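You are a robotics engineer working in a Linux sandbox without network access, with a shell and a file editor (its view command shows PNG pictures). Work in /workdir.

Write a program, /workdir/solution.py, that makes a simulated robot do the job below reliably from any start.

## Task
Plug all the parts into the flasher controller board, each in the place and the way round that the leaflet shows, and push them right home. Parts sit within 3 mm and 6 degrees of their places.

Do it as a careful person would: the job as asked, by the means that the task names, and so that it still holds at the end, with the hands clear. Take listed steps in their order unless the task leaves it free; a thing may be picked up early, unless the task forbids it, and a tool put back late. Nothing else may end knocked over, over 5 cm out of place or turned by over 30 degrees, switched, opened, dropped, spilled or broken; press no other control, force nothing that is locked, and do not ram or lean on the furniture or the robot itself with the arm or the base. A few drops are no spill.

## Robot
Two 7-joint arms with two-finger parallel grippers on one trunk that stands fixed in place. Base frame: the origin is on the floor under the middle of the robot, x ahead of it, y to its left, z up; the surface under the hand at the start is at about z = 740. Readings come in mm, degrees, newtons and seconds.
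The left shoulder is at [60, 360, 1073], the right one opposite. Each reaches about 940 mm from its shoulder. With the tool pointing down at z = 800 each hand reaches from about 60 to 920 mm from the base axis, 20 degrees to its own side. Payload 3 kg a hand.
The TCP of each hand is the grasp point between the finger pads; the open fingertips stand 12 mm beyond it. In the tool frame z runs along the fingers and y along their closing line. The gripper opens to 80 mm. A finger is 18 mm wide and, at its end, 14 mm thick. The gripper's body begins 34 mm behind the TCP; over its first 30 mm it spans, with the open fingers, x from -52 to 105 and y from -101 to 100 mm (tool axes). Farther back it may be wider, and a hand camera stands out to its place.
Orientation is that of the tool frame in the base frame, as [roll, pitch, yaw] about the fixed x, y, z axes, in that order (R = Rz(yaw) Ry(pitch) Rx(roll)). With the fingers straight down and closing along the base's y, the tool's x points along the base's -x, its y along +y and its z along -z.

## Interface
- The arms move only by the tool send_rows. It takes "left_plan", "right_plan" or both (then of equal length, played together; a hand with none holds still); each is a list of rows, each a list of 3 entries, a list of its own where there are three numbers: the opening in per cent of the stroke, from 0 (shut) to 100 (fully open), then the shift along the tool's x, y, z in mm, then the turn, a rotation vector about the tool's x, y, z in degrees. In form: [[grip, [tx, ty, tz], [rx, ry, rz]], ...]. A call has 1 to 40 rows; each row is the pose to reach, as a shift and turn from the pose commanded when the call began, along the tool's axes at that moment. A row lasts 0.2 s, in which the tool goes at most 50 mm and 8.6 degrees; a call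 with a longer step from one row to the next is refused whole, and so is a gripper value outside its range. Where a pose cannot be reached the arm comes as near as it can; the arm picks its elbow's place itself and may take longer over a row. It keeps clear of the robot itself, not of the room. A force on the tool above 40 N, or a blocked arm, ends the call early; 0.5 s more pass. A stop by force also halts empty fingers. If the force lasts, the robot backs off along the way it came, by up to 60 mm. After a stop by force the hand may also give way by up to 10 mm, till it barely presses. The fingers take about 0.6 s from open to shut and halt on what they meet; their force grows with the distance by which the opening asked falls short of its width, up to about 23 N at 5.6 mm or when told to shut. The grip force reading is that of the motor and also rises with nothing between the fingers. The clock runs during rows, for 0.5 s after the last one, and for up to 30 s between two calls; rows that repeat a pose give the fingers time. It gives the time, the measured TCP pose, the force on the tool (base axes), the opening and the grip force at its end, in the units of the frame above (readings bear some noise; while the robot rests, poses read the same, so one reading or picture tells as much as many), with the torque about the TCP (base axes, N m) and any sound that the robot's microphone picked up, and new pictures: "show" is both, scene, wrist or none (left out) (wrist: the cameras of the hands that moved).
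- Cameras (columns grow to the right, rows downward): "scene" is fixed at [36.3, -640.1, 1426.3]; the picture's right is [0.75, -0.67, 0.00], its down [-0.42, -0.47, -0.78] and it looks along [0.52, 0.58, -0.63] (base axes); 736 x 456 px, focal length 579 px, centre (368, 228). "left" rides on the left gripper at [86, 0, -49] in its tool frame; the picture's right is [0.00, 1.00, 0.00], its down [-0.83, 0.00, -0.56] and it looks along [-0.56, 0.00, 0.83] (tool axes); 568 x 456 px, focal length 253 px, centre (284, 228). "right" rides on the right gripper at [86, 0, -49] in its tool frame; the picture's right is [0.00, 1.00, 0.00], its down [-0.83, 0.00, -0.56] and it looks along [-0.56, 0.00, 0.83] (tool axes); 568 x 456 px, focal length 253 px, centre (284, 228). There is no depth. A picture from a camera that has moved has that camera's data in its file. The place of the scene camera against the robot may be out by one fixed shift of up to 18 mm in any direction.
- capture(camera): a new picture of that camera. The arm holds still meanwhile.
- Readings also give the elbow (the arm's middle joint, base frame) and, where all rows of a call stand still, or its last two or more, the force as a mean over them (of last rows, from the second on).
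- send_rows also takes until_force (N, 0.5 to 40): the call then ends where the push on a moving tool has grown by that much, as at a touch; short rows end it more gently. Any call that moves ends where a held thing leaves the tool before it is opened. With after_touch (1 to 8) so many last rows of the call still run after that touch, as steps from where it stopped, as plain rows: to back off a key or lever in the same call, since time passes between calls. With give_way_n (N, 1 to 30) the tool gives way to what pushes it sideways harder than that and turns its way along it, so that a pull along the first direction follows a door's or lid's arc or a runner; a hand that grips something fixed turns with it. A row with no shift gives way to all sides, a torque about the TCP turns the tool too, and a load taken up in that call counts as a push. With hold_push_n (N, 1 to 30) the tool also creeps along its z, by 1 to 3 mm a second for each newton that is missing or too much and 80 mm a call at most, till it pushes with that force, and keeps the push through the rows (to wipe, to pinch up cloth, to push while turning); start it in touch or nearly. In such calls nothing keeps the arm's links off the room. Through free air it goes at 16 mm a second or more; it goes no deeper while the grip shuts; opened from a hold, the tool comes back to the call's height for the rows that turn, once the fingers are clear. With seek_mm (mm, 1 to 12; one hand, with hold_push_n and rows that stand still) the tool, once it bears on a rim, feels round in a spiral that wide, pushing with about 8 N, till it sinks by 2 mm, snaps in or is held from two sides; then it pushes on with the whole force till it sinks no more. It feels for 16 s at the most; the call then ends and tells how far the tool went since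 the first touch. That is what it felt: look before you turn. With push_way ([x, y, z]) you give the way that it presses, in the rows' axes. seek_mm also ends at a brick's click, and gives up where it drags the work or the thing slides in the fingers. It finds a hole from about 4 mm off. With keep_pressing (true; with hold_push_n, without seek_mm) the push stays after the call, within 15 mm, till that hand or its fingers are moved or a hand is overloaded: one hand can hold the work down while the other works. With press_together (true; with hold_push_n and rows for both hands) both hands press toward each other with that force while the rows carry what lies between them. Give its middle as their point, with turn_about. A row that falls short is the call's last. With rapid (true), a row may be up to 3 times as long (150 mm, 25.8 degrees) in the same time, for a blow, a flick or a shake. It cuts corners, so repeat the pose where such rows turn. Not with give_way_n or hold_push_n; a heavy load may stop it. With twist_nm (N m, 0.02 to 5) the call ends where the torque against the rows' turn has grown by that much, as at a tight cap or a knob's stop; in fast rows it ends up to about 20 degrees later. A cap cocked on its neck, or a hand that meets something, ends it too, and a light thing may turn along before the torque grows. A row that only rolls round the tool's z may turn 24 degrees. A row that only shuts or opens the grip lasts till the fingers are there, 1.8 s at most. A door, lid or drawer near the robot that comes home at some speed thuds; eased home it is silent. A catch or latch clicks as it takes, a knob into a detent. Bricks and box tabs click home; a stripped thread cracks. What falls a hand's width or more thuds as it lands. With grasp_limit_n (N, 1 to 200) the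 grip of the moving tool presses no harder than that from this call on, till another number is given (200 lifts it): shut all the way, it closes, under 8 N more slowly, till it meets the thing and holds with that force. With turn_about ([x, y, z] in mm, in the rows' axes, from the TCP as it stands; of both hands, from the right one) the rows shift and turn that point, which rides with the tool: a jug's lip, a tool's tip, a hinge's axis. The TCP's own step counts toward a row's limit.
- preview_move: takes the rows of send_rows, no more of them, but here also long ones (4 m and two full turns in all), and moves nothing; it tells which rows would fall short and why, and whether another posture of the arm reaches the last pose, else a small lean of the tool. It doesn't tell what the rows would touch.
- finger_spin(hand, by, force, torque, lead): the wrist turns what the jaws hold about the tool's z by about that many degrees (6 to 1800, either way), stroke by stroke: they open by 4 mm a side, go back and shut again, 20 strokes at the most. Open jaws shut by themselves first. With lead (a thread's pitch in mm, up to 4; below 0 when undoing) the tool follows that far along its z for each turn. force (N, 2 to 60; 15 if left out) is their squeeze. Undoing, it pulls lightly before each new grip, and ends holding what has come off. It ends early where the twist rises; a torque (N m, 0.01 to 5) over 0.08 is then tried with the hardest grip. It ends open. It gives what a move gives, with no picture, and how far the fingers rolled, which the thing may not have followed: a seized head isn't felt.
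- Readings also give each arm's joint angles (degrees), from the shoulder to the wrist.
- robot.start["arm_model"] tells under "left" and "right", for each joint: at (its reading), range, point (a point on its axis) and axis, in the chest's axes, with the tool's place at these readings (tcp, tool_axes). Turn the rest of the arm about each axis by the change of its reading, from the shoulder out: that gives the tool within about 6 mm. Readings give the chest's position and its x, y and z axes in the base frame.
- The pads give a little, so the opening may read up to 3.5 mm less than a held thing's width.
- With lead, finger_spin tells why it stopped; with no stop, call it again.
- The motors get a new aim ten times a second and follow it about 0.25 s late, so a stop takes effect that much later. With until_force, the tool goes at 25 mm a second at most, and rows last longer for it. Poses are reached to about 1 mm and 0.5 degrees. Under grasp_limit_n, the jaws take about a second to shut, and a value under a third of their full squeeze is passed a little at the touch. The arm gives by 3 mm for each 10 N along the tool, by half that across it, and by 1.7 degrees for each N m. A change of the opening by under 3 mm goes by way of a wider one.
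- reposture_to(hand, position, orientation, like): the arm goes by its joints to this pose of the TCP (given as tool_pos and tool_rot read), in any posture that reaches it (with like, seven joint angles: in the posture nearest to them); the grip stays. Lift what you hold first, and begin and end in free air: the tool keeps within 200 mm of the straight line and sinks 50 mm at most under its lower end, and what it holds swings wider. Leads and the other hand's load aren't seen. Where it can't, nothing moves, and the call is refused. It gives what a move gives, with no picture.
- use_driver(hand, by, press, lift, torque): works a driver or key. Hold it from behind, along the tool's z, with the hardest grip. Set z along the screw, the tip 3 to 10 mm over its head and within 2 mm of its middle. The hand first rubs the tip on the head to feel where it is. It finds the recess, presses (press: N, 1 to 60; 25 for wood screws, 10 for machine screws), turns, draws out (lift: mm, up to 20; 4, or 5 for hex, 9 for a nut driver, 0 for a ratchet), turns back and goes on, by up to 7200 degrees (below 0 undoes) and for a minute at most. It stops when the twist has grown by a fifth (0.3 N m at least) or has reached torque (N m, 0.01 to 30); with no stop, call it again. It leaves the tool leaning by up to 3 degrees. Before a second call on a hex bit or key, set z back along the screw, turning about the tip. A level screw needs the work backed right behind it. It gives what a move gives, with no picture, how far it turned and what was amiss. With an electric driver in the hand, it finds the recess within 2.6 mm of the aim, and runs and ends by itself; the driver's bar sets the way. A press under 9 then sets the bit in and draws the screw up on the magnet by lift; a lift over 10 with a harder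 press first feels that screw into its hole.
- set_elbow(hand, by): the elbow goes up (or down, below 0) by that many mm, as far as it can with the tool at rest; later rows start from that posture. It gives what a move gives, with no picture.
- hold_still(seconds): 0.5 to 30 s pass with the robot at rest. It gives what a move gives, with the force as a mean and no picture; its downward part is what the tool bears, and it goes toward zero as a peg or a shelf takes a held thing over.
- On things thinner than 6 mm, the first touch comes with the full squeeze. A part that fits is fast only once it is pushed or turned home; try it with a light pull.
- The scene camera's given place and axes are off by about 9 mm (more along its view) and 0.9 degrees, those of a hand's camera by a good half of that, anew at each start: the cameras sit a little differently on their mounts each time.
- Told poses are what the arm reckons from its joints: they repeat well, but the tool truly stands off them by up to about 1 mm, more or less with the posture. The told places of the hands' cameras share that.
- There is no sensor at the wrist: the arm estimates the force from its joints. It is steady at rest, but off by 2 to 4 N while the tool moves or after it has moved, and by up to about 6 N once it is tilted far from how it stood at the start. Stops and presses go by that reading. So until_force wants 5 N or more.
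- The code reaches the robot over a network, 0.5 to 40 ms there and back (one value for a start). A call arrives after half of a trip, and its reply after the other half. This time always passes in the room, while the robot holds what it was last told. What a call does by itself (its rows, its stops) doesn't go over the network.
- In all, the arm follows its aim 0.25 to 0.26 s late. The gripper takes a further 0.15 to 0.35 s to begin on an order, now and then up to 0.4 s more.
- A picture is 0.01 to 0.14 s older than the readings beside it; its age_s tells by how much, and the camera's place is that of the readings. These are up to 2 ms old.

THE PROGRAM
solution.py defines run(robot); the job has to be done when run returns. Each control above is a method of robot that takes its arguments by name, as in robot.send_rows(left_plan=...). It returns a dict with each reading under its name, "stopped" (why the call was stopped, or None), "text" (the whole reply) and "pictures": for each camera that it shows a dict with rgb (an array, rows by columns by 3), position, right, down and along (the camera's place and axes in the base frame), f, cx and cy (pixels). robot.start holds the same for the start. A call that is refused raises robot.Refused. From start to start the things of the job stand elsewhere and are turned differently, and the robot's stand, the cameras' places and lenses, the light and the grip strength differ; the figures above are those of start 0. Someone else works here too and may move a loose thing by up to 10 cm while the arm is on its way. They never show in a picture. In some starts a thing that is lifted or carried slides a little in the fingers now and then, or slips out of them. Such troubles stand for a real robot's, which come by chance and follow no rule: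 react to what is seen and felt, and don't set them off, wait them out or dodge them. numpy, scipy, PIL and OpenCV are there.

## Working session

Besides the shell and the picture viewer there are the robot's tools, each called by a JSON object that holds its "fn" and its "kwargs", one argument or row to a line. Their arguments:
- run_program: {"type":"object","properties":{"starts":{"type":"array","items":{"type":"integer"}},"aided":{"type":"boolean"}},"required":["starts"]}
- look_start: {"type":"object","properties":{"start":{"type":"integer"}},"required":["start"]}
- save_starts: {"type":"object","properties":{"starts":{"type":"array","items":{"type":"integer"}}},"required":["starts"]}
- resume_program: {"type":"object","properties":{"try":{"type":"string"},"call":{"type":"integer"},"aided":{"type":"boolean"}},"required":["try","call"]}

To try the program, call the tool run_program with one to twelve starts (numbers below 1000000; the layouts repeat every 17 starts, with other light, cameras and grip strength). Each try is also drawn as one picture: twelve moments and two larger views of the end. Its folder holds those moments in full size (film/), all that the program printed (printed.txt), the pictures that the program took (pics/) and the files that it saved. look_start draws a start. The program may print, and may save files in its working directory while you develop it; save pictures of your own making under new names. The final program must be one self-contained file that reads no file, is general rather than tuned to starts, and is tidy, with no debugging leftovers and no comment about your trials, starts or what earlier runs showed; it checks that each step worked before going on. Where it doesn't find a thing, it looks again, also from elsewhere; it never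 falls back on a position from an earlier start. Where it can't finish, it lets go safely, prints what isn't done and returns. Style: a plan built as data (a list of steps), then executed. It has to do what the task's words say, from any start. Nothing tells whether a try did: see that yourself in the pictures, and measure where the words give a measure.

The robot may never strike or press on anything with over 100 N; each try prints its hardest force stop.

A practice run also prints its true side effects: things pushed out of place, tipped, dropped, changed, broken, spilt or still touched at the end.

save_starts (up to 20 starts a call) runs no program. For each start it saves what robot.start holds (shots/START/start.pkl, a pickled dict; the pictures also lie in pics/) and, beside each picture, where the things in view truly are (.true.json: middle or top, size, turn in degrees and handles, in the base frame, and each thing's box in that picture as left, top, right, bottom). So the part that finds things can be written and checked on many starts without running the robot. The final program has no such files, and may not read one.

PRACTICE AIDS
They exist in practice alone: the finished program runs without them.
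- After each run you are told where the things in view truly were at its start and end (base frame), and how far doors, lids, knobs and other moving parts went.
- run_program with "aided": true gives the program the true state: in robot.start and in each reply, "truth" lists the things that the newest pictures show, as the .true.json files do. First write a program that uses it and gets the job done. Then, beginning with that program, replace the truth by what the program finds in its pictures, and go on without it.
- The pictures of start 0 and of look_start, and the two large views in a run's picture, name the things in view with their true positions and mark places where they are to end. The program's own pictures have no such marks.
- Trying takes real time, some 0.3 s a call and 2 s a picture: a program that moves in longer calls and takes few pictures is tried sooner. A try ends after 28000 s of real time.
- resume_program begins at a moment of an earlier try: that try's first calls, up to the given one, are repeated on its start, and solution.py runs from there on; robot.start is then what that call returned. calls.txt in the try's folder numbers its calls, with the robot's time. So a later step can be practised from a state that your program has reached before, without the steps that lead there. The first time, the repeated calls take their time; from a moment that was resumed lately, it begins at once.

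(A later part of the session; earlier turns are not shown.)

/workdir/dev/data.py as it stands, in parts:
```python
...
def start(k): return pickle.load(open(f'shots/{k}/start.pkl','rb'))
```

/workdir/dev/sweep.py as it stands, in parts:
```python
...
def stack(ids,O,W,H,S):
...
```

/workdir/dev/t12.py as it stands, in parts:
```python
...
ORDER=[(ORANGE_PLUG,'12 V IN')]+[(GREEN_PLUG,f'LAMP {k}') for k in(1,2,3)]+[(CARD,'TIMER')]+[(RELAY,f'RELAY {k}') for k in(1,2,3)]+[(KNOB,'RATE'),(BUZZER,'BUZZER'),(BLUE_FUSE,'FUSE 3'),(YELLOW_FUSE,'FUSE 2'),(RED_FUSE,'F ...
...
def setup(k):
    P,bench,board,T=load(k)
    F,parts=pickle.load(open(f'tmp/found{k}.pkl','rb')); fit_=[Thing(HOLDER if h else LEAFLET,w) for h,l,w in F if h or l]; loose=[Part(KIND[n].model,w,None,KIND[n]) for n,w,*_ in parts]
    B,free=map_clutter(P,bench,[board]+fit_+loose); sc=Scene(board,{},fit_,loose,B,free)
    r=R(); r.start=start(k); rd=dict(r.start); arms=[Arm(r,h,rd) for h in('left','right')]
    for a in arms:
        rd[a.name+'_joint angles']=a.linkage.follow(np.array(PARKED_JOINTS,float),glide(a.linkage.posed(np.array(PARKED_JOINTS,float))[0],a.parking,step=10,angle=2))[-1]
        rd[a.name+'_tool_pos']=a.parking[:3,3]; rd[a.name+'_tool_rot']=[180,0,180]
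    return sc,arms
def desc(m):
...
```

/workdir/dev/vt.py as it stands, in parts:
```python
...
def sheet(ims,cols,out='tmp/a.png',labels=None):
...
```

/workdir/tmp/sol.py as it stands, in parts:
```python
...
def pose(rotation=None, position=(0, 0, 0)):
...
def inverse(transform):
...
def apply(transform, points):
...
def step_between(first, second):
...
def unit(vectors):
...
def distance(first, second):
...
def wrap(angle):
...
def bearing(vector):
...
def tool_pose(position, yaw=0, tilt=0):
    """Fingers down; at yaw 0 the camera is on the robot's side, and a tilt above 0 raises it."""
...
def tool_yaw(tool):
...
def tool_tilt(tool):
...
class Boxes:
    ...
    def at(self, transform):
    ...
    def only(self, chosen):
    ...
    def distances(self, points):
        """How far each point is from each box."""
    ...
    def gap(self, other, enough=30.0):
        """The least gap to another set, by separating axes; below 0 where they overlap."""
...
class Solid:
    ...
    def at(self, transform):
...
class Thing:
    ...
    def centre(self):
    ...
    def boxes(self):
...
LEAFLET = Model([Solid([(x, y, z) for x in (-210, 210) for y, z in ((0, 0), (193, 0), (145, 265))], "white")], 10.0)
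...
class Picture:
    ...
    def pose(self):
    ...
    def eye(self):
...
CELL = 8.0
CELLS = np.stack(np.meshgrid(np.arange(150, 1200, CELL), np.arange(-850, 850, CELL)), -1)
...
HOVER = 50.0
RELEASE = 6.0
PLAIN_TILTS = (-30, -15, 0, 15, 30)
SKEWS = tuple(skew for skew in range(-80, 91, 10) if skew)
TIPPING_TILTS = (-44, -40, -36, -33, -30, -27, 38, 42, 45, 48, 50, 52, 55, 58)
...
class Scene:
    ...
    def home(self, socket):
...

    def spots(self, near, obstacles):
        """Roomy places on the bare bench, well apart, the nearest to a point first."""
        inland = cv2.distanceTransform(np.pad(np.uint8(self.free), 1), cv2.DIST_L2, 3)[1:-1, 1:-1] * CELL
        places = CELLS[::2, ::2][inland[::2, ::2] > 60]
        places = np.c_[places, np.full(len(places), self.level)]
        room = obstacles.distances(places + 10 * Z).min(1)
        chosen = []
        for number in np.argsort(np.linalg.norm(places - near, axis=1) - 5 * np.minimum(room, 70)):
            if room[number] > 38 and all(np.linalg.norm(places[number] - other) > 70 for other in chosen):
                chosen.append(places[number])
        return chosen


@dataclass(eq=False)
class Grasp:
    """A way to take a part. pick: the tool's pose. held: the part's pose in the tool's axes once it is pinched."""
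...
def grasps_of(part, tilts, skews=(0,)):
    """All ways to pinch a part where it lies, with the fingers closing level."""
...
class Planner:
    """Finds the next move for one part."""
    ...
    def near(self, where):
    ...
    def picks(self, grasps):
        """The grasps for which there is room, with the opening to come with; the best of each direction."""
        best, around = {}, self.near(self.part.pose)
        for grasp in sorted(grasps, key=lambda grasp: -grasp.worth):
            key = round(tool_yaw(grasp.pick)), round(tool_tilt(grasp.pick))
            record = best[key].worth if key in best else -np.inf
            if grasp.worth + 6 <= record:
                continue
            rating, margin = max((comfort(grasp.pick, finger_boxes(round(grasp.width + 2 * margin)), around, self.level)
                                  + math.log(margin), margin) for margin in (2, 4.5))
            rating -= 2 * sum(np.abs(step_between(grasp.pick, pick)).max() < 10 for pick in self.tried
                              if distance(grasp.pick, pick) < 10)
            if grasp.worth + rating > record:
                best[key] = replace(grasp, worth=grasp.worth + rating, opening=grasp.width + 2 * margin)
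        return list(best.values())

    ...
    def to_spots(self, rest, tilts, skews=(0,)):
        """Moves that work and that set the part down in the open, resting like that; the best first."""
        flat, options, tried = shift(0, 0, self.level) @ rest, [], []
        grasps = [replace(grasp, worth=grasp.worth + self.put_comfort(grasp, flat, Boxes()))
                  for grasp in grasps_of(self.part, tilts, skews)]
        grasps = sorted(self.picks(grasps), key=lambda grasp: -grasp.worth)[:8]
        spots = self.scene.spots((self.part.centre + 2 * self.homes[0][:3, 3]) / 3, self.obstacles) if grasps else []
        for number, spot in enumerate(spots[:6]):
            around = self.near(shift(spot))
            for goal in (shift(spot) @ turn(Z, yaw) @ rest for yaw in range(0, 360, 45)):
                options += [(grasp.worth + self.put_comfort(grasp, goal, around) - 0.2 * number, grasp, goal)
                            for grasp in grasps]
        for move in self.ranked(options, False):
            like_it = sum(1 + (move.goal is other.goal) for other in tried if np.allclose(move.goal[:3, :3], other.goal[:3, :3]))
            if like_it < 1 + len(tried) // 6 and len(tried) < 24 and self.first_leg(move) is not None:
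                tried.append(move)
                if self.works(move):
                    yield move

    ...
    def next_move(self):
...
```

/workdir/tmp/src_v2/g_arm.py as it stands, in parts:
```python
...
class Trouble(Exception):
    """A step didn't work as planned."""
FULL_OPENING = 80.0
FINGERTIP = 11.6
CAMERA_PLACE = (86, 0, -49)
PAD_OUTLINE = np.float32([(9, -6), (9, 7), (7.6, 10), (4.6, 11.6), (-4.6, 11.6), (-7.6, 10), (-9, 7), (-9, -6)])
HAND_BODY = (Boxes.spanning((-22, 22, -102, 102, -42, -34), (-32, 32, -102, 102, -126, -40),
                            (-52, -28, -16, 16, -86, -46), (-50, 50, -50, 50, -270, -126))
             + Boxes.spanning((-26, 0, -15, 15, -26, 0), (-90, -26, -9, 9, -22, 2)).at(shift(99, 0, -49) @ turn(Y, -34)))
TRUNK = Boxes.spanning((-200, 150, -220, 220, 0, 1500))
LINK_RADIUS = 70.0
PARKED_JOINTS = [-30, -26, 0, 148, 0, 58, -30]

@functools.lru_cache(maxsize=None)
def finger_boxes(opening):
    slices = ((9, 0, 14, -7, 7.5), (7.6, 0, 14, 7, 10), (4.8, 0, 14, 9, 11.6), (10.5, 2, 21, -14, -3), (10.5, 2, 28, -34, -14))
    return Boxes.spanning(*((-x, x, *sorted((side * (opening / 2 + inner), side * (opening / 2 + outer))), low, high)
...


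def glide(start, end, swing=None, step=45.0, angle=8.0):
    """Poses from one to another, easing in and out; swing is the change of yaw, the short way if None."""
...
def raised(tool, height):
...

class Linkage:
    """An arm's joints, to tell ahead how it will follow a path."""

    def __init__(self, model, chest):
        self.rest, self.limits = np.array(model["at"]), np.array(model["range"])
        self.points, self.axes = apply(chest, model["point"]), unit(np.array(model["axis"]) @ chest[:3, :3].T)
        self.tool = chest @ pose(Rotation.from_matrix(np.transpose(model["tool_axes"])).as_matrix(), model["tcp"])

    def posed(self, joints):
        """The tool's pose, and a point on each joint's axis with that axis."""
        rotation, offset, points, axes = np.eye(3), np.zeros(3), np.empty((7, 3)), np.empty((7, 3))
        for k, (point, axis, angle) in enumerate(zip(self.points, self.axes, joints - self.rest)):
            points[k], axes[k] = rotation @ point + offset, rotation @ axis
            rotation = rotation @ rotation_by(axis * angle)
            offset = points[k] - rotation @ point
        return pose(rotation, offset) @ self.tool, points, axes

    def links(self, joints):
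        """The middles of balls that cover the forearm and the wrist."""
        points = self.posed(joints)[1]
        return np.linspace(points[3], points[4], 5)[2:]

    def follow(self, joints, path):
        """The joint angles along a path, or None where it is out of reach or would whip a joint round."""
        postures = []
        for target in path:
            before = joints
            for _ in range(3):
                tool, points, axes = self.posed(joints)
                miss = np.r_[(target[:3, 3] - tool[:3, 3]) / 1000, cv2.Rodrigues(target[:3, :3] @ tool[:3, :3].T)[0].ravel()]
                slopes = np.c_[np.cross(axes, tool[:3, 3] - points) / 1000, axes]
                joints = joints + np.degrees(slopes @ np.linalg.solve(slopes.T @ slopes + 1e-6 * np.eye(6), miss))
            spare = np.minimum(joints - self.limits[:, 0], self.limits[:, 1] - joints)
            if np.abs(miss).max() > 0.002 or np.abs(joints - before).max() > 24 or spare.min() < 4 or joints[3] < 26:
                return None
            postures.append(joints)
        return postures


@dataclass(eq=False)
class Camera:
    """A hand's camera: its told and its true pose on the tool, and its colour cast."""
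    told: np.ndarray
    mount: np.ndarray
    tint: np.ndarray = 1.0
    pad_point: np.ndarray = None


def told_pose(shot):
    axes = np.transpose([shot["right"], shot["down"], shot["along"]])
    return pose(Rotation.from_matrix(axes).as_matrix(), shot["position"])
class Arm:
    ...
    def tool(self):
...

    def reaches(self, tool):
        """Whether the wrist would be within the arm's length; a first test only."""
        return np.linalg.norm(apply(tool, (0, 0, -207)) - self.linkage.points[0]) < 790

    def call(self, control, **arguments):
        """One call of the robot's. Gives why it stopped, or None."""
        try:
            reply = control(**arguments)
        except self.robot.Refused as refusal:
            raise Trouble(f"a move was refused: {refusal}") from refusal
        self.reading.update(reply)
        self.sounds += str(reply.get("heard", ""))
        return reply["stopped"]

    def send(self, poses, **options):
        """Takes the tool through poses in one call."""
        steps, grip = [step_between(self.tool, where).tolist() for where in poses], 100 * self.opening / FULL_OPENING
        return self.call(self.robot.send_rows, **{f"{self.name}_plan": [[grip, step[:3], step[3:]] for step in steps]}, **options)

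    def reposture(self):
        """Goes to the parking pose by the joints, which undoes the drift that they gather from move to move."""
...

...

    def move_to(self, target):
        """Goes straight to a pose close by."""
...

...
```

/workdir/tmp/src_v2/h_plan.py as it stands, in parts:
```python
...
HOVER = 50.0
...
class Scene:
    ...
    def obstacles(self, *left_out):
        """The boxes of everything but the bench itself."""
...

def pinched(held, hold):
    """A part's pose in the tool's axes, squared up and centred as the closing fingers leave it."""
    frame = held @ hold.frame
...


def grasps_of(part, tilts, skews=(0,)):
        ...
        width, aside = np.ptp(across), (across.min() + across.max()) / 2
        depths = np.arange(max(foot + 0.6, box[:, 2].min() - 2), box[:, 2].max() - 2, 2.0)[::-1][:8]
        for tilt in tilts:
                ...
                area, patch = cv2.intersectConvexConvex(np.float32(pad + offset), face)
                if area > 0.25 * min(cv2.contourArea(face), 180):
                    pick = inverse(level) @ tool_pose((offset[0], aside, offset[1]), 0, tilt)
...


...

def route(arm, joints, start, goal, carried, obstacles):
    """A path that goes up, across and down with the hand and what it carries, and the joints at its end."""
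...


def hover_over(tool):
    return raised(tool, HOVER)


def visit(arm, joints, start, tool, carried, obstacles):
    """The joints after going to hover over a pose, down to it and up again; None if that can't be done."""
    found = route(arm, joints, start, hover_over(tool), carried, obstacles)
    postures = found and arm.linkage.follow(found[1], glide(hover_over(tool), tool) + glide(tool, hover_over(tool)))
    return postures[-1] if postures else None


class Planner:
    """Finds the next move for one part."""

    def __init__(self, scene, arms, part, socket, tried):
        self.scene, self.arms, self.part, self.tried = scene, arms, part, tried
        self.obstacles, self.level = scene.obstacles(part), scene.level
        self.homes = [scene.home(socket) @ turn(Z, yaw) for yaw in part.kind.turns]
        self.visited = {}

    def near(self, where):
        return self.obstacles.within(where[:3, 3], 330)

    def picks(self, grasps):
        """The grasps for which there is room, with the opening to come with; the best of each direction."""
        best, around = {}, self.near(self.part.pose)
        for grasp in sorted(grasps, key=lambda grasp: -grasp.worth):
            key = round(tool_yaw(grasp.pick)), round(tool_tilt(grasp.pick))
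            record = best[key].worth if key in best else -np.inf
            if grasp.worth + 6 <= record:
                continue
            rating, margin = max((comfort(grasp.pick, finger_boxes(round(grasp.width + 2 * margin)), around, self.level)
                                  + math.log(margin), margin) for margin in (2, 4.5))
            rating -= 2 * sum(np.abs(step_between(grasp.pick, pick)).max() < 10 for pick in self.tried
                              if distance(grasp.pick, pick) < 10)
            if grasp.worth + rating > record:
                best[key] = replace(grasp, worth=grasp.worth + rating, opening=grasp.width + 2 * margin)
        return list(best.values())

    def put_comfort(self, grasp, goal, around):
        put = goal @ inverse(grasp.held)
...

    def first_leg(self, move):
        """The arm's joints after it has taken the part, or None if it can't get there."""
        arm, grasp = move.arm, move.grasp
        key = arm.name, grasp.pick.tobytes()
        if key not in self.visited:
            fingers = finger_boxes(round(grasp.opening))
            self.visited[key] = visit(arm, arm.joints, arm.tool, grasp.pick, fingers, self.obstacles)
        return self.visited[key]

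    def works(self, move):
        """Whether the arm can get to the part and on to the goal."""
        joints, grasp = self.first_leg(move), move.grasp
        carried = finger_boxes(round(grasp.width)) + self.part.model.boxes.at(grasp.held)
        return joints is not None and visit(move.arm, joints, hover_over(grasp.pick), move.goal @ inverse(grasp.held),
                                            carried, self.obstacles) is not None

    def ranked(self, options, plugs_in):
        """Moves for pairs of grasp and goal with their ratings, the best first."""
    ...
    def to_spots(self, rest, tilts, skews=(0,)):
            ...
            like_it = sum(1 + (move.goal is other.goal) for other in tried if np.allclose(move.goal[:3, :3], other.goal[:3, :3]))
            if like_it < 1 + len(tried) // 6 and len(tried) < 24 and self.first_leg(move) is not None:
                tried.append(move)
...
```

```bash
cd /workdir && python3 - <<'E'
import re
def sub(path, old, new, count=1):
    s=open(path).read(); assert s.count(old)>=1, (path, old); open(path,'w').write(s.replace(old,new,count))
def between(path, a, b, new):
    s=open(path).read(); i=s.index(a); j=s.index(b,i) if b else len(s); open(path,'w').write(s[:i]+new+s[j:])
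g='src/g_arm.py'
sub(g,'FINGERTIP = 11.6','FINGERTIP = 12.0')
between(g,'PAD_OUTLINE','HAND_BODY','PAD_OUTLINE = np.float32([(9, -6), (9, FINGERTIP), (-9, FINGERTIP), (-9, -6)])\n')
between(g,'LINK_RADIUS','\n\n@functools','''LINK_RADIUS = 62.0
READY_HEIGHT = 1000.0
PARKED_JOINTS = (-30, -26, 0, 148, 0, 58, -30)
# Ways to hold the upper arm, the most natural first: where it leans to, from the arm's plane, and how far.
LEANS = ((0, 0), (-40, 25), (40, 25), (-40, -25), (40, -25), (-75, 40), (75, 40), (-75, -40), (75, -40))
''')
sub(g,"slices = ((9, 0, 14, -7, 7.5), (7.6, 0, 14, 7, 10), (4.8, 0, 14, 9, 11.6), (10.5, 2, 21, -14, -3), (10.5, 2, 28, -34, -14))",
      "slices = ((9, 0, 14, -7, FINGERTIP), (10.5, 2, 21, -14, -3), (10.5, 2, 28, -34, -14))")
between(g,'class Linkage','@dataclass(eq=False)\nclass Camera','''class Linkage:
    """An arm's joints, to tell ahead how it will follow a path. Each row of joint angles is one posture."""

    def __init__(self, model, chest):
        self.rest, self.limits = np.array(model["at"]), np.array(model["range"])
        self.limits[3, 0] = 22
        points, axes = apply(chest, [*model["point"], model["tcp"]]), unit(np.array(model["axis"]) @ chest[:3, :3].T)
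        self.shoulder, self.spans, self.axes = points[0], np.diff(points, axis=0), axes
        self.crosses = np.cross(np.eye(3), axes[:, None])
        self.tool_axes = chest[:3, :3] @ Rotation.from_matrix(np.transpose(model["tool_axes"])).as_matrix()

    def posed(self, joints):
        """The tool's axes, a point on each joint's axis followed by the TCP, and the joints' axes."""
        angles = np.radians(joints - self.rest)[..., None, None]
        turns = np.eye(3) + np.sin(angles) * self.crosses + (1 - np.cos(angles)) * (self.crosses @ self.crosses)
        rotations = np.stack(list(itertools.accumulate(turns.swapaxes(0, 1), np.matmul)), axis=1)
        spans, axes = (np.einsum("nkij,kj->nki", rotations, vectors) for vectors in (self.spans, self.axes))
        points = self.shoulder + np.insert(spans.cumsum(1), 0, 0, axis=1)
        return rotations[:, -1] @ self.tool_axes, points, axes

    def solve(self, joints, target, rounds):
        """Takes postures to a pose with the least turning of the joints, as the arm does. Tells which got there."""
        for _ in range(rounds):
            rotation, points, axes = self.posed(joints)
            miss = np.c_[(target[:3, 3] - points[:, -1]) / 1000, np.cross(rotation, target[:3, :3], axis=-2).sum(-1) / 2]
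            slopes = np.dstack([np.cross(axes, points[:, -1:] - points[:, :-1]) / 1000, axes])
            step = slopes @ np.linalg.solve(slopes.swapaxes(1, 2) @ slopes + 1e-6 * np.eye(6), miss[..., None])
            joints = joints + np.degrees(step[..., 0]).clip(-25, 25)
        return joints, np.abs(miss).max(1) < 0.002

    def spare(self, joints):
        """How far each posture is from the end of a joint's range."""
        return np.minimum(joints - self.limits[:, 0], self.limits[:, 1] - joints).min(1)

    def links(self, joints):
        """The middles of balls that cover the forearm and the wrist."""
        points = self.posed(joints)[1]
        return np.linspace(points[:, 3], points[:, 4], 5, axis=1)[:, 2:]


''')
between(g,'    def reaches(self','    def call(self','''    def reaches(self, tool):
        """Whether the wrist would be within the arm's length; a first test only."""
        return np.linalg.norm(apply(tool, (0, 0, -207)) - self.linkage.shoulder) < 790

    def ready_for(self, tool):
        """The pose, high over the bench, from which the hand sets out for another and to which it goes back."""
        return tool_pose((500, self.side * np.clip(self.side * tool[1, 3], 60, 400), READY_HEIGHT), tool_yaw(tool))

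    def postures_at(self, tool):
        """Postures with the fingers pointing about down at a pose, the most natural first."""
        heading = -self.side * bearing(tool[:3, 3] - self.linkage.shoulder)
        roll = wrap(heading + self.side * tool_yaw(tool) + 45) - 45
        guesses = [(heading + way, lean, -way, 120, 0, 60, roll + turns) for turns in (0, -360, 360) for way, lean in LEANS
                   if abs(roll + turns + 45) < 215]
        joints, reached = self.linkage.solve(np.array(guesses), tool, 8)
        return joints[reached & (self.linkage.spare(joints) > 8)]

''')
between(g,'    def reposture(self','    def move_to','''    def reposture(self, tool, joints):
        """Goes to a pose by the joints, which undoes the drift that they gather from move to move."""
        orientation = Rotation.from_matrix(tool[:3, :3]).as_euler("xyz", degrees=True)
        if self.call(self.robot.reposture_to, hand=self.name, position=tool[:3, 3].tolist(),
                     orientation=orientation.tolist(), like=[float(angle) for angle in joints]):
            raise Trouble(f"the {self.name} arm was held up")

    def move(self, path):
        """Goes along a path in free air."""
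        while path:
            turned = np.array([np.linalg.norm(step_between(self.tool, where)[3:]) for where in path[:40]])
            count = len(turned) if turned.max() < 165 else int(np.argmax(turned >= 165))
            stopped, end = self.send(path[:count]), path[count - 1]
            if not stopped and 3 < distance(self.tool, end) < 20:
                stopped = self.send(glide(self.tool, end))
            if stopped or distance(self.tool, end) > 6:
                raise Trouble(f"the {self.name} arm was held up: {stopped or 'out of reach'}")
            path = path[count:]

''')

h='src/h_plan.py'
between(h,'@dataclass(eq=False)\nclass Move','def pinched','''@dataclass(eq=False)
class Move:
    """A part's way to a goal pose: into its socket, or to a spot from which that is easier."""
    arm: Arm
    grasp: Grasp
    goal: np.ndarray
    plugs_in: bool
    course: "Course" = None


''')
sub(h,'max(foot + 0.6,','max(foot + 0.3,')
sub(h,'if area > 0.25 *','if area > 0.2 *')
between(h,'def route(arm','class Planner','''def hover_over(tool):
    return raised(tool, HOVER)


def routes(start, goal, boxes, obstacles):
    """Paths that go up, across and down with boxes that ride with the tool kept clear; the lowest first."""
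    short = wrap(tool_yaw(goal) - tool_yaw(start))
    margin = min(15, *(max(boxes.at(where).gap(obstacles), 3) + 4 for where in (start, goal)))
    swings = [short] + [short - math.copysign(360, short)] * (abs(short) > 30)
    for level in min(start[2, 3], goal[2, 3]) + np.array([0, 25, 55, 100, 160, 230]):
        above, over = (raised(where, max(level - where[2, 3], 0)) for where in (start, goal))
        for swing, upright in itertools.product(swings, (False, True)):
            halfway = tool_pose((above + over)[:3, 3] / 2, tool_yaw(start) + swing / 2)
            legs = [(above, halfway, swing / 2), (halfway, over, swing / 2)] if upright else [(above, over, swing)]
            across = [where for leg in legs for where in glide(*leg)]
            if all(boxes.at(where).gap(obstacles) >= margin for where in across):
                yield [where for leg in (glide(start, above), across, glide(over, goal)) for where in leg + leg[-1:]]


@dataclass(eq=False)
class Course:
    """A hand's path, with the postures in which its arm gets through, as they are first and last; false if none.

    caution: 1 for a plan, which needs something to spare, and 0 for a move that is about to be made.
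    """
    arm: Arm
    obstacles: Boxes
    level: float
    path: list
    first: np.ndarray
    last: np.ndarray
    caution: int

    @classmethod
    def from_here(cls, arm, scene, left_out=None):
        joints = arm.joints[None]
        return cls(arm, scene.obstacles(left_out) + arm.keep_out, scene.level, [arm.tool], joints, joints, 0)

    @classmethod
    def afresh(cls, arm, scene, tool, left_out=None):
        """Begins at the ready pose for another pose, in any posture."""
        joints = arm.postures_at(arm.ready_for(tool))
        return cls(arm, scene.obstacles(left_out) + arm.keep_out, scene.level, [arm.ready_for(tool)], joints, joints, 1)

    def __bool__(self):
        return len(self.first) > 0

    def along(self, path):
        """Keeps the postures that reach all along a path, whip no joint round and keep the links clear."""
        linkage, first, last = self.arm.linkage, self.first, self.last
        for target in path:
            joints, good = linkage.solve(last, target, 3)
            links = linkage.links(joints)
            room = np.minimum(self.obstacles.distances(links).min(1).reshape(-1, 3), links[..., 2] - self.level).min(1)
            good &= (np.abs(joints - last).max(1) < 26 - 3 * self.caution) & (linkage.spare(joints) > 2 + 4 * self.caution)
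            good &= room > LINK_RADIUS + 8 * self.caution
            first, last = first[good], joints[good]
            if not good.any():
                break
        return replace(self, path=self.path + path, first=first, last=last)

    def to(self, goal, carried, dip=0.0):
        """Goes on to a pose with the fingers and what they hold, so that the tool can go down by dip from there."""
        dive = glide(goal, raised(goal, -dip))
        for path in itertools.islice(routes(self.path[-1], goal, HAND_BODY + carried, self.obstacles), 8 * bool(self)):
            further = self.along(path + dive + dive[::-1] + [goal])
            if further:
                return replace(further, path=self.path + path)
        return replace(self, first=self.first[:0], last=self.last[:0])

    def over(self, tool, carried):
        return self.to(hover_over(tool), carried, HOVER)

    def away(self, carried):
        return self.to(self.arm.ready_for(self.path[-1]), carried)


''')
between(h,'    def first_leg','    def ranked','''    def first_leg(self, move):
        """The course up to where the part is taken."""
        arm, grasp = move.arm, move.grasp
        key = arm.name, grasp.pick.tobytes()
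        if key not in self.visited:
            course = Course.afresh(arm, self.scene, grasp.pick, self.left_out)
            self.visited[key] = course.over(grasp.pick, finger_boxes(round(grasp.opening)))
        return self.visited[key]

    def works(self, move):
        """Gives a move its course to the part, on to the goal and away; tells whether there is one."""
        fingers = finger_boxes(round(move.grasp.width))
        carried = fingers + self.part.model.boxes.at(move.grasp.held)
        move.course = self.first_leg(move).over(move.goal @ inverse(move.grasp.held), carried).away(fingers)
        return bool(move.course)

''')
sub(h,"self.obstacles, self.level = scene.obstacles(part), scene.level","self.left_out, self.obstacles, self.level = part, scene.obstacles(part), scene.level")
sub(h,"and self.first_leg(move) is not None:","and self.first_leg(move):")
t='dev/t12.py'
between(t,"    for a in arms:\n        rd[","    return sc,arms","")
E
dev/build.sh; timeout 570 python3 dev/t12.py 2>&1 | tail -120
```

```text
0:
   total 8s
1:
   green plug r~(-171,15|-0,15 w16+9 20) l>(-0,-0|0,0 w16+9 21) 1s
   total 6s
2:
   total 9s
3:
   relay l~(-6,-30|-135,60 w23+9 18) l>(45,-0|0,0 w23+9 21) 1s
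   red fuse[836. -45. 742.] NONE 1s
   total 5s
4:
   relay l~(1,-30|-135,60 w23+9 18) l>(45,-0|0,0 w23+9 21) 1s
   total 6s
5: relay unseen;
   blue fuse l~(34,-0|-0,-0 w19+9 18) l~(0,-0|0,-0 w19+9 18) l~(0,-0|0,-0 w19+9 18) 5s
   total 26s
6:
   green plug l~(-91,-0|-5,-0 w22+9 19) l>(-45,-0|0,0 w16+9 21) 8s
   total 16s
7:
   green plug[782.  60. 751.] NONE 7s
   green plug l~(-32,-33|-270,57 w14+9 15) l>(0,15|-180,15 w16+9 20) 1s
   green plug r~(-9,-15|45,-15 w14+9 20) r>(45,-0|-90,-0 w14+9 21) 2s
   total 28s
8: timer card unseen;
   yellow fuse r~(40,-0|0,-0 w19+9 18) l~(0,-0|-90,-0 w19+9 18) r>(90,-30|-180,58 w19+9 11) 9s
   total 22s
9:
   green plug l~(-92,-0|45,-0 w14+9 21) l~(45,52|-90,-38 w14+9 13) l>(-0,-0|-0,0 w16+9 21) 5s
   total 13s
10:
   orange plug r>(-97,-0|-270,-0 w15+4 20) 0s
   green plug l~(-94,-0|30,0 w24+9 18) l>(-180,42|0,-48 w16+9 13) 5s
   total 8s
11:
   green plug l~(-9,-0|-135,0 w16+9 20) l>(-135,45|-0,-45 w16+9 12) 2s
   green plug r~(-89,-0|0,0 w14+9 21) r>(90,-0|-0,-0 w16+9 20) 2s
   yellow fuse[805. -32. 743.] NONE 1s
   total 8s
12:
   total 4s
13:
   total 18s
14:
   green plug l~(-6,-0|-90,0 w16+9 20) r~(90,-33|-180,57 w16+9 15) l>(-90,-0|90,0 w14+9 21) 3s
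   total 6s
15:
   total 5s
16:
   total 3s
```

```bash
cd /workdir && cat > dev/n1.py <<'E'
from t12 import *
ims=[]
for k,name,xy in [(3,'red fuse',(836,-45)),(7,'green plug',(782,60)),(11,'yellow fuse',(805,-32)),(5,'blue fuse',None)]:
    sc,arms=setup(k); part=[p for p in sc.loose if p.kind.name==name and (xy is None or np.hypot(*(p.centre[:2]-xy))<9)][0]
    L=[f for f in sc.fittings if f.model is LEAFLET][0]
    print(k,name,part.centre,'in leaflet frame',apply(inverse(L.pose),part.centre),'x axis',bearing(part.pose[:3,0]),part.pose[2,:3],'board',sc.board.pose[:3,3],apply(inverse(sc.board.pose),part.centre),apply(inverse(sc.board.pose),L.pose[:3,3]),bearing(L.pose[:3,0]))
    im=np.full((500,600,3),255,np.uint8); c=sc.board.pose[:2,3]+(60,0)
    px=lambda p:np.int32(np.c_[300-(p[:,1]-c[1])*.8,250-(p[:,0]-c[0])*.8])
    im2=cv2.resize(np.uint8(sc.free),None,fx=1,fy=1)
    for q in px(CELLS[sc.free]): cv2.circle(im,tuple(q),2,(220,220,220),-1)
    B=sc.obstacles()
    for ce,ax,h in zip(B.centres,B.axes,B.halves):
        pts=ce+np.array(list(itertools.product((-1,1),repeat=3)))*h@ax.T
        cv2.polylines(im,[cv2.convexHull(px(pts))],True,(0,0,0),1)
    cv2.circle(im,tuple(px(part.centre[None])[0]),14,(0,0,255),2)
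    for s in sc.spots((part.centre+2*sc.home('FUSE 1')[:3,3])/3,sc.obstacles(part))[:6]: cv2.circle(im,tuple(px(s[None])[0]),4,(0,160,0),-1)
    ims.append(im)
sheet(ims,2)
E
python3 dev/n1.py
```

```text
3 red fuse [836.28 -45.46 742.12] in leaflet frame [-69.1  -53.74   2.11] x axis -16.47446381339664 [-0.    1.    0.04] board [683.25 -79.98 766.61] [-34.37 153.08 -24.46] [ 38.67 201.32 -26.58] -94.36837349254053
7 green plug [782.45  59.91 751.37] in leaflet frame [-281.28 -112.84   11.62] x axis 143.4921204587371 [ 0. -0.  1.] board [733.67 -80.26 766.36] [-140.11   48.98  -14.97] [124.39 196.93 -26.59] -82.56054640535625
11 yellow fuse [805.02 -32.26 742.66] in leaflet frame [ 63.69 -96.61   2.24] x axis -143.49598004623405 [-0.    1.    0.03] board [682.6   19.82 767.02] [ 52.01 122.45 -24.37] [-12.08 218.79 -26.61] -89.78772903687717
5 blue fuse [418.61 276.11 742.1 ] in leaflet frame [-260.87 -361.68    2.29] x axis 123.8482329141876 [0.   1.   0.03] board [583.11  20.41 766.41] [-256.13 -163.84  -24.36] [ 20.39 186.02 -26.55] -92.37155056078991
```

View /workdir/tmp/a.png

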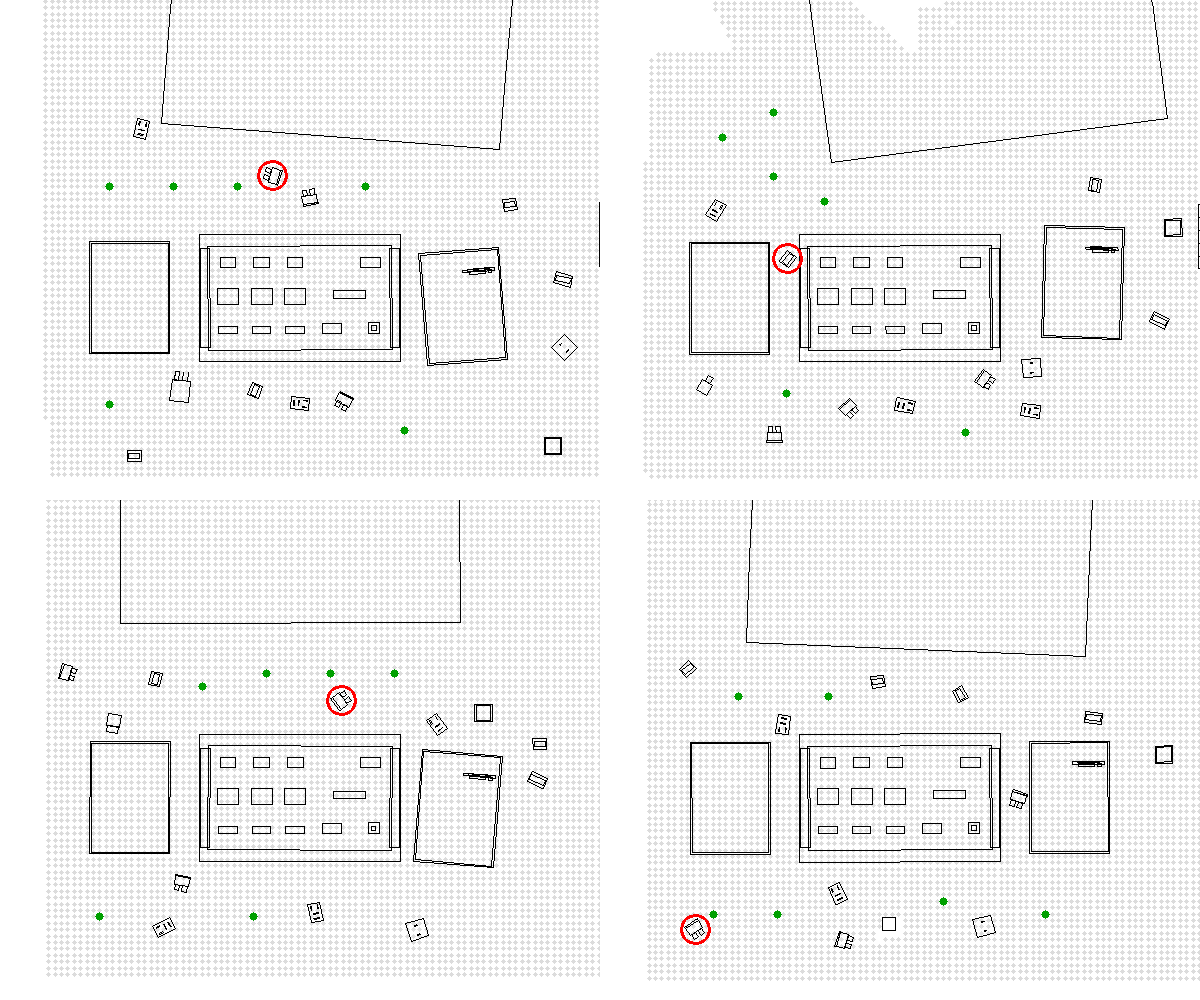

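```bash
cd /workdir && cat > dev/n2.py <<'E'
from t12 import *
def upto(k,socket_):
    sc,arms=setup(k)
    for kind,socket in ORDER:
        c=[p for p in sc.loose if p.kind is kind]
        if not c: sc.placed[socket]=kind; continue
        part=min(c,key=lambda p:distance(p.pose,sc.home(socket)))
        if socket==socket_: return sc,arms,part
        sc.loose.remove(part); sc.placed[socket]=kind
if __name__=='__main__':
    sc,arms,part=upto(5,'FUSE 3'); P=Planner(sc,arms,part,'FUSE 3',[])
    ow=Planner.works
    def w(s,m):
        r=ow(s,m); f=s.first_leg(m); 
        if m.plugs_in:
            fingers=finger_boxes(round(m.grasp.width)); c=f.over(m.goal@inverse(m.grasp.held),fingers+s.part.model.boxes.at(m.grasp.held))
            print('    ',desc(m),len(f.first),len(c.first),r)
        else: print(desc(m),m.goal[:3,3].round(),r)
        return r
    Planner.works=w
    P.next_move()
E
python3 dev/n2.py | head -70
```

```text
l~(34,-0|-0,-0 w19+9 18) [435. 174. 742.] True
l~(34,-0|-45,-0 w19+9 18) [436. 176. 742.] True
l~(34,-0|-90,-0 w19+9 18) [438. 177. 742.] True
l~(34,-0|45,-0 w19+9 18) [436. 252. 742.] True
l~(34,-0|90,-0 w19+9 18) [438. 171. 742.] False
l~(34,-0|-135,-0 w19+9 18) [440. 176. 742.] True
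l~(-146,-0|-0,0 w19+9 18) [441. 174. 742.] True
l~(-146,-0|-45,0 w19+9 18) [440. 172. 742.] True
l~(34,-0|90,-0 w19+9 18) [438. 251. 742.] True
l~(34,-0|-135,-0 w19+9 18) [440. 256. 742.] True
l~(-146,-0|-0,0 w19+9 18) [441. 254. 742.] True
l~(-146,-0|-45,0 w19+9 18) [440. 252. 742.] True
l~(34,-0|-45,-0 w19+9 18) [420. -48. 742.] True
```

```bash
cd /workdir && cat > dev/ed.py <<'E'
def sub(path, old, new, count=1):
    s=open(path).read(); assert s.count(old)>=1, (path, old); open(path,'w').write(s.replace(old,new,count))
def between(path, a, b, new):
    s=open(path).read(); i=s.index(a); j=s.index(b,i) if b else len(s); open(path,'w').write(s[:i]+new+s[j:])
a,b,c,d,e,f,g,h,i,j=sorted(__import__('glob').glob('/workdir/src/*.py'))[:10]
E
cd dev; python3 - <<'E'
from ed import *
between(g,'    def reaches(self','    def ready_for','''    def reaches(self, tool):
        """Whether the wrist, which lies to one side of the tool's axis, would be within the arm's length."""
        x, y, z = apply(inverse(tool), self.linkage.shoulder)
        return math.hypot(math.hypot(x, y) - 88, z + 207) < 716

''')
sub(h,"""            if grasp.worth + 6 <= record:
""","""            if grasp.worth + 6 <= record or not any(arm.reaches(grasp.pick) for arm in self.arms):
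""")
between(h,'    def first_leg','    def works','''    def first_leg(self, arm, grasp):
        """The course up to where the part is taken."""
        key = arm.name, grasp.pick.tobytes()
        if key not in self.visited:
            course = Course.afresh(arm, self.scene, grasp.pick, self.left_out)
            self.visited[key] = course.over(grasp.pick, finger_boxes(round(grasp.opening)))
        return self.visited[key]

''')
sub(h,"""        move.course = self.first_leg(move).over(move.goal @ inverse(move.grasp.held), carried).away(fingers)
""","""        course = self.first_leg(move.arm, move.grasp)
        move.course = course.over(move.goal @ inverse(move.grasp.held), carried).away(fingers)
""")
sub(h,"""        grasps = sorted(self.picks(grasps), key=lambda grasp: -grasp.worth)[:8]
""","""        grasps = (grasp for grasp in sorted(self.picks(grasps), key=lambda grasp: -grasp.worth)[:30]
                  if any(arm.reaches(grasp.pick) and self.first_leg(arm, grasp) for arm in self.arms))
        grasps = list(itertools.islice(grasps, 8))
""")
sub(h,"and self.first_leg(move):","and self.first_leg(move.arm, move.grasp):")
sub('/workdir/dev/n2.py',"f=s.first_leg(m)","f=s.first_leg(m.arm,m.grasp)")
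E
cd ..; timeout 500 python3 dev/t12.py 3 7 11 8 | tail -60
```

```text
3:
   relay l~(-6,-30|-135,60 w23+9 18) l>(45,-0|0,0 w23+9 21) 1s
   total 5s
7:
   green plug[782.  60. 751.] NONE 5s
   green plug l~(-32,-33|-270,57 w14+9 15) r>(90,-0|-90,-0 w14+9 21) 1s
   total 21s
11:
   green plug l~(-9,-0|-135,0 w16+9 20) l>(-135,45|-0,-45 w16+9 12) 3s
   green plug r~(-89,-0|0,0 w14+9 21) r>(90,-0|-0,-0 w16+9 20) 2s
   total 10s
8: timer card unseen;
   yellow fuse r~(40,-0|0,-0 w19+9 18) l~(0,-0|-90,-0 w19+9 18) r>(90,-30|-180,58 w19+9 11) 8s
   total 20s
```

```bash
cd /workdir && cat > dev/n3.py <<'E'
from n2 import *
sc,arms=setup(7); part=[p for p in sc.loose if np.hypot(*(p.centre[:2]-(782,60)))<9][0]
P=Planner(sc,arms,part,'LAMP 1',[]); around=P.near(part.pose)
from collections import Counter
best={}
for g in grasps_of(part,PLAIN_TILTS,(0,)+SKEWS):
    F=finger_boxes(round(g.width+4)).at(g.pick); key=round(wrap(tool_yaw(g.pick))),round(tool_tilt(g.pick))
    r=(round(F.gap(around,5),1),round(HAND_BODY.at(g.pick).gap(around,14),1),round(g.width),round(g.pick[2,3]),[a.reaches(g.pick) for a in arms])
    if key not in best or min(r[:2])>min(best[key][:2]): best[key]=r
for k in sorted(best):
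    if min(best[k][:2])>-1: print(k,best[k])
for g in P.picks(list(grasps_of(part,PLAIN_TILTS,SKEWS))): print(tool_yaw(g.pick),tool_tilt(g.pick),g.worth,len(P.first_leg(arms[0],g).first))
E
python3 dev/n3.py
```

```text
(-127, -15) (-0.0, 14, 16, 770, [False, False])
(-127, 15) (-0.4, 14, 16, 772, [True, True])
(-127, 30) (-0.8, 5.7, 16, 771, [True, True])
(-117, -15) (1.7, 14, 19, 770, [True, False])
(-117, 0) (-0.6, 14, 19, 772, [True, False])
(-117, 15) (2.9, 14, 19, 772, [True, False])
(-117, 30) (0.6, 5.7, 19, 771, [True, True])
(-107, -30) (4.8, 6.8, 20, 771, [True, False])
(-107, -15) (4.8, 14, 20, 772, [True, False])
(-107, 0) (2.6, 14, 20, 772, [True, False])
(-107, 15) (4.5, 14, 20, 772, [True, False])
(-107, 30) (3.3, 5.7, 20, 771, [False, True])
(-97, -30) (5, 6.8, 21, 771, [True, False])
(-97, -15) (5, 14, 21, 772, [True, False])
(-97, 0) (5, 14, 21, 772, [True, False])
(-97, 15) (5, 14, 21, 772, [False, False])
(-97, 30) (5, 9.4, 21, 771, [False, True])
(-87, -30) (5, 6.8, 22, 771, [True, False])
(-87, -15) (5, 14, 22, 772, [True, False])
(-87, 0) (5, 14, 22, 772, [True, False])
(-87, 15) (5, 14, 22, 772, [False, False])
(-87, 30) (5, 9.8, 22, 771, [False, False])
(-77, -30) (5, 6.8, 21, 771, [True, False])
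(-77, -15) (5, 14, 21, 772, [True, False])
(-77, 0) (1.1, 14, 21, 772, [True, False])
(-77, 15) (3.6, 14, 21, 772, [False, False])
(-77, 30) (0.6, 10.3, 21, 771, [False, False])
(-67, -30) (1.2, 6.8, 20, 771, [True, False])
(-67, -15) (1.2, 14, 20, 772, [True, False])
(-67, 15) (0.7, 14, 20, 772, [False, False])
(-67, 30) (-0.2, 10.3, 20, 771, [False, False])
(53, -15) (-0.4, 14, 16, 772, [True, True])
(53, 15) (-0.0, 14, 16, 770, [False, False])
(53, 30) (0.2, 14, 16, 769, [False, False])
(63, -15) (2.9, 14, 19, 772, [True, False])
(63, 0) (-0.6, 14, 19, 772, [True, False])
(63, 15) (1.7, 14, 19, 770, [True, False])
(63, 30) (1.8, 14, 19, 769, [False, False])
(73, -15) (4.5, 14, 20, 772, [True, False])
(73, 0) (2.6, 14, 20, 772, [True, False])
(73, 15) (4.8, 14, 20, 772, [True, False])
(73, 30) (4.8, 14, 20, 771, [True, False])
(83, -15) (5, 14, 21, 772, [False, False])
(83, 0) (5, 14, 21, 772, [True, False])
(83, 15) (5, 14, 21, 772, [True, False])
(83, 30) (5, 14, 21, 771, [True, False])
(93, -15) (5, 14, 22, 772, [False, False])
(93, 0) (5, 14, 22, 772, [True, False])
(93, 15) (5, 14, 22, 772, [True, False])
(93, 30) (5, 14, 22, 771, [True, False])
(103, -15) (3.6, 14, 21, 772, [False, False])
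(103, 0) (1.1, 14, 21, 772, [True, False])
(103, 15) (5, 14, 21, 772, [True, False])
(103, 30) (5, 12.8, 21, 771, [True, False])
(113, -30) (-0.2, 10.3, 20, 771, [False, False])
(113, -15) (0.7, 14, 20, 772, [False, False])
(113, 15) (1.2, 14, 20, 772, [True, False])
(113, 30) (1.2, 12.4, 20, 771, [True, False])
-116.50787954126291 -15.000000000000014 12.873542256467523 8
63.49212045873708 15.000000000000002 13.166226331583287 8
73.4921204587371 -7.016709298534876e-15 13.7521609614842 5
-106.50787954126292 -7.016709298534876e-15 13.752160961336827 8
73.4921204587371 -15.000000000000014 12.75389237611768 5
-106.50787954126292 15.000000000000002 13.532389624913836 8
-106.50787954126292 -15.000000000000014 13.915001049160402 8
73.4921204587371 15.000000000000002 14.264944180446966 7
73.4921204587371 30.00000000000001 13.479348832423154 7
-96.50787954126292 -7.016709298534876e-15 14.37659789871448 8
83.49212045873708 -7.016709298534876e-15 14.376597898714484 1
-96.50787954126292 -15.000000000000014 14.063622332659374 8
83.49212045873708 15.000000000000002 14.063622368422076 2
-96.50787954126292 30.000000000000004 12.013236363858681 0
83.49212045873708 30.00000000000001 13.719542185794822 1
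-266.50791928934905 -7.016709298534876e-15 14.046175092888049 0
-86.50791928934899 -7.016709298534876e-15 14.046175092845111 8
-86.50787954126292 -15.000000000000014 13.800883598161612 8
-266.5078795412629 15.000000000000002 13.800883598161612 0
-266.5078795412629 30.000000000000004 13.478649421984844 0
-106.50787954126292 -29.999999999999996 11.459761960637133 8
-96.50787954126292 -29.999999999999996 11.627256481248299 8
-256.50791928934905 15.000000000000002 13.621372957390712 0
-76.50791928934899 -15.000000000000014 13.621372957390712 8
-256.50791928934905 30.000000000000004 11.927034824867125 0
-66.50791928934899 -15.000000000000014 11.179601881061096 8
-246.507919289349 15.000000000000002 11.17960188106094 0
-86.50787954126292 -29.999999999999996 11.430981718070008 8
-256.50791928934905 -7.016709298534876e-15 11.463093189144683 0
-76.50791928934899 -7.016709298534876e-15 11.463093189144711 8
-76.50791928934899 -29.999999999999996 10.570139118634536 8
-106.50787954126292 30.00000000000001 10.341917234628246 1
63.49212045873708 -15.000000000000014 11.905857280890633 7
-116.50787954126291 15.000000000000002 12.014791887656074 8
-66.50791928934899 -29.999999999999996 8.78683098110497 8
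-246.507919289349 30.000000000000004 9.8184283396576 0
```

```bash
cd /workdir/dev && python3 - <<'E'
from ed import *
between(h,'    def spots(self','@dataclass(eq=False)\nclass Grasp','''    def spots(self, near, obstacles):
        """Roomy places on the bare bench, well apart, those in easy reach and near a point first."""
        inland = cv2.distanceTransform(np.pad(np.uint8(self.free), 1), cv2.DIST_L2, 3)[1:-1, 1:-1] * CELL
        places = CELLS[::2, ::2][inland[::2, ::2] > 60]
        places = np.c_[places, np.full(len(places), self.level)]
        room = obstacles.distances(places + 10 * Z).min(1)
        costs = np.hypot(1.5 * (places[:, 0] - EASY_REACH), places[:, 1] - near[1]) - 5 * np.minimum(room, 70)
        chosen = []
        for number in np.argsort(costs):
            if len(chosen) < 7 and room[number] > 38 and all(math.dist(places[number], other) > 80 for other in chosen):
                chosen.append(places[number])
        return chosen


''')
sub(h,"RELEASE = 6.0\n","RELEASE = 6.0\nEASY_REACH = 560.0\n")
sub(h,"enumerate(spots[:6])","enumerate(spots)")
E
cd ..; timeout 580 python3 dev/t12.py | tail -70
```

```text
0:
   yellow fuse r~(43,-0|-0,-1 w19+9 18) r~(0,-0|90,-0 w19+9 17) l>(-90,-30|-180,58 w19+9 11) 5s
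   total 9s
1:
   green plug r~(-171,15|-0,15 w16+9 20) l>(-0,-0|0,0 w16+9 21) 1s
   total 5s
2:
   total 12s
3:
   relay l~(-6,-30|-45,60 w23+9 18) l>(45,-0|-90,-0 w16+9 21) 1s
   total 5s
4:
   relay l~(1,-30|-135,60 w23+9 18) l>(45,-0|0,0 w23+9 21) 1s
   total 6s
5: relay unseen;
   blue fuse l~(34,-0|-0,-0 w19+9 18) l~(0,-0|0,-0 w19+9 18) l~(0,-0|0,-0 w19+9 18) 5s
   total 25s
6:
   green plug l~(-91,-0|-5,-0 w22+9 19) l>(-45,-0|0,0 w16+9 21) 7s
   yellow fuse r~(-74,-0|0,-0 w19+9 18) r~(0,-0|-90,-0 w19+9 18) r>(90,-30|-180,58 w19+9 12) 10s
   total 25s
7:
   green plug l~(-97,-0|-15,-0 w21+9 19) l>(-45,-0|0,0 w16+9 21) 6s
   green plug l~(-32,-33|-270,57 w14+9 15) r>(90,-0|-90,-0 w14+9 21) 1s
   total 22s
8: timer card unseen;
   total 14s
9:
   green plug l~(-92,-0|-0,-0 w14+9 21) l>(-180,-27|90,63 w14+9 14) 2s
   total 9s
10:
   orange plug r>(-97,-0|-270,-0 w15+4 20) 0s
   green plug l~(-94,-0|-15,0 w24+9 18) r~(-225,55|90,-35 w16+9 14) r>(90,-0|0,0 w16+9 21) 5s
   total 8s
11:
   green plug l~(-9,-0|-270,0 w16+9 20) l~(-90,-33|90,57 w16+9 14) l>(-90,-0|-0,-0 w16+9 21) 4s
   green plug r~(-89,-0|0,0 w14+9 21) r>(90,-0|-0,-0 w16+9 21) 2s
   total 10s
12:
   total 4s
13:
   total 21s
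14:
   green plug l~(-6,-0|-90,0 w16+9 20) r~(90,-33|-90,57 w16+9 15) r>(0,-0|90,0 w14+9 21) 3s
   total 6s
15:
   total 4s
16:
   total 4s
```

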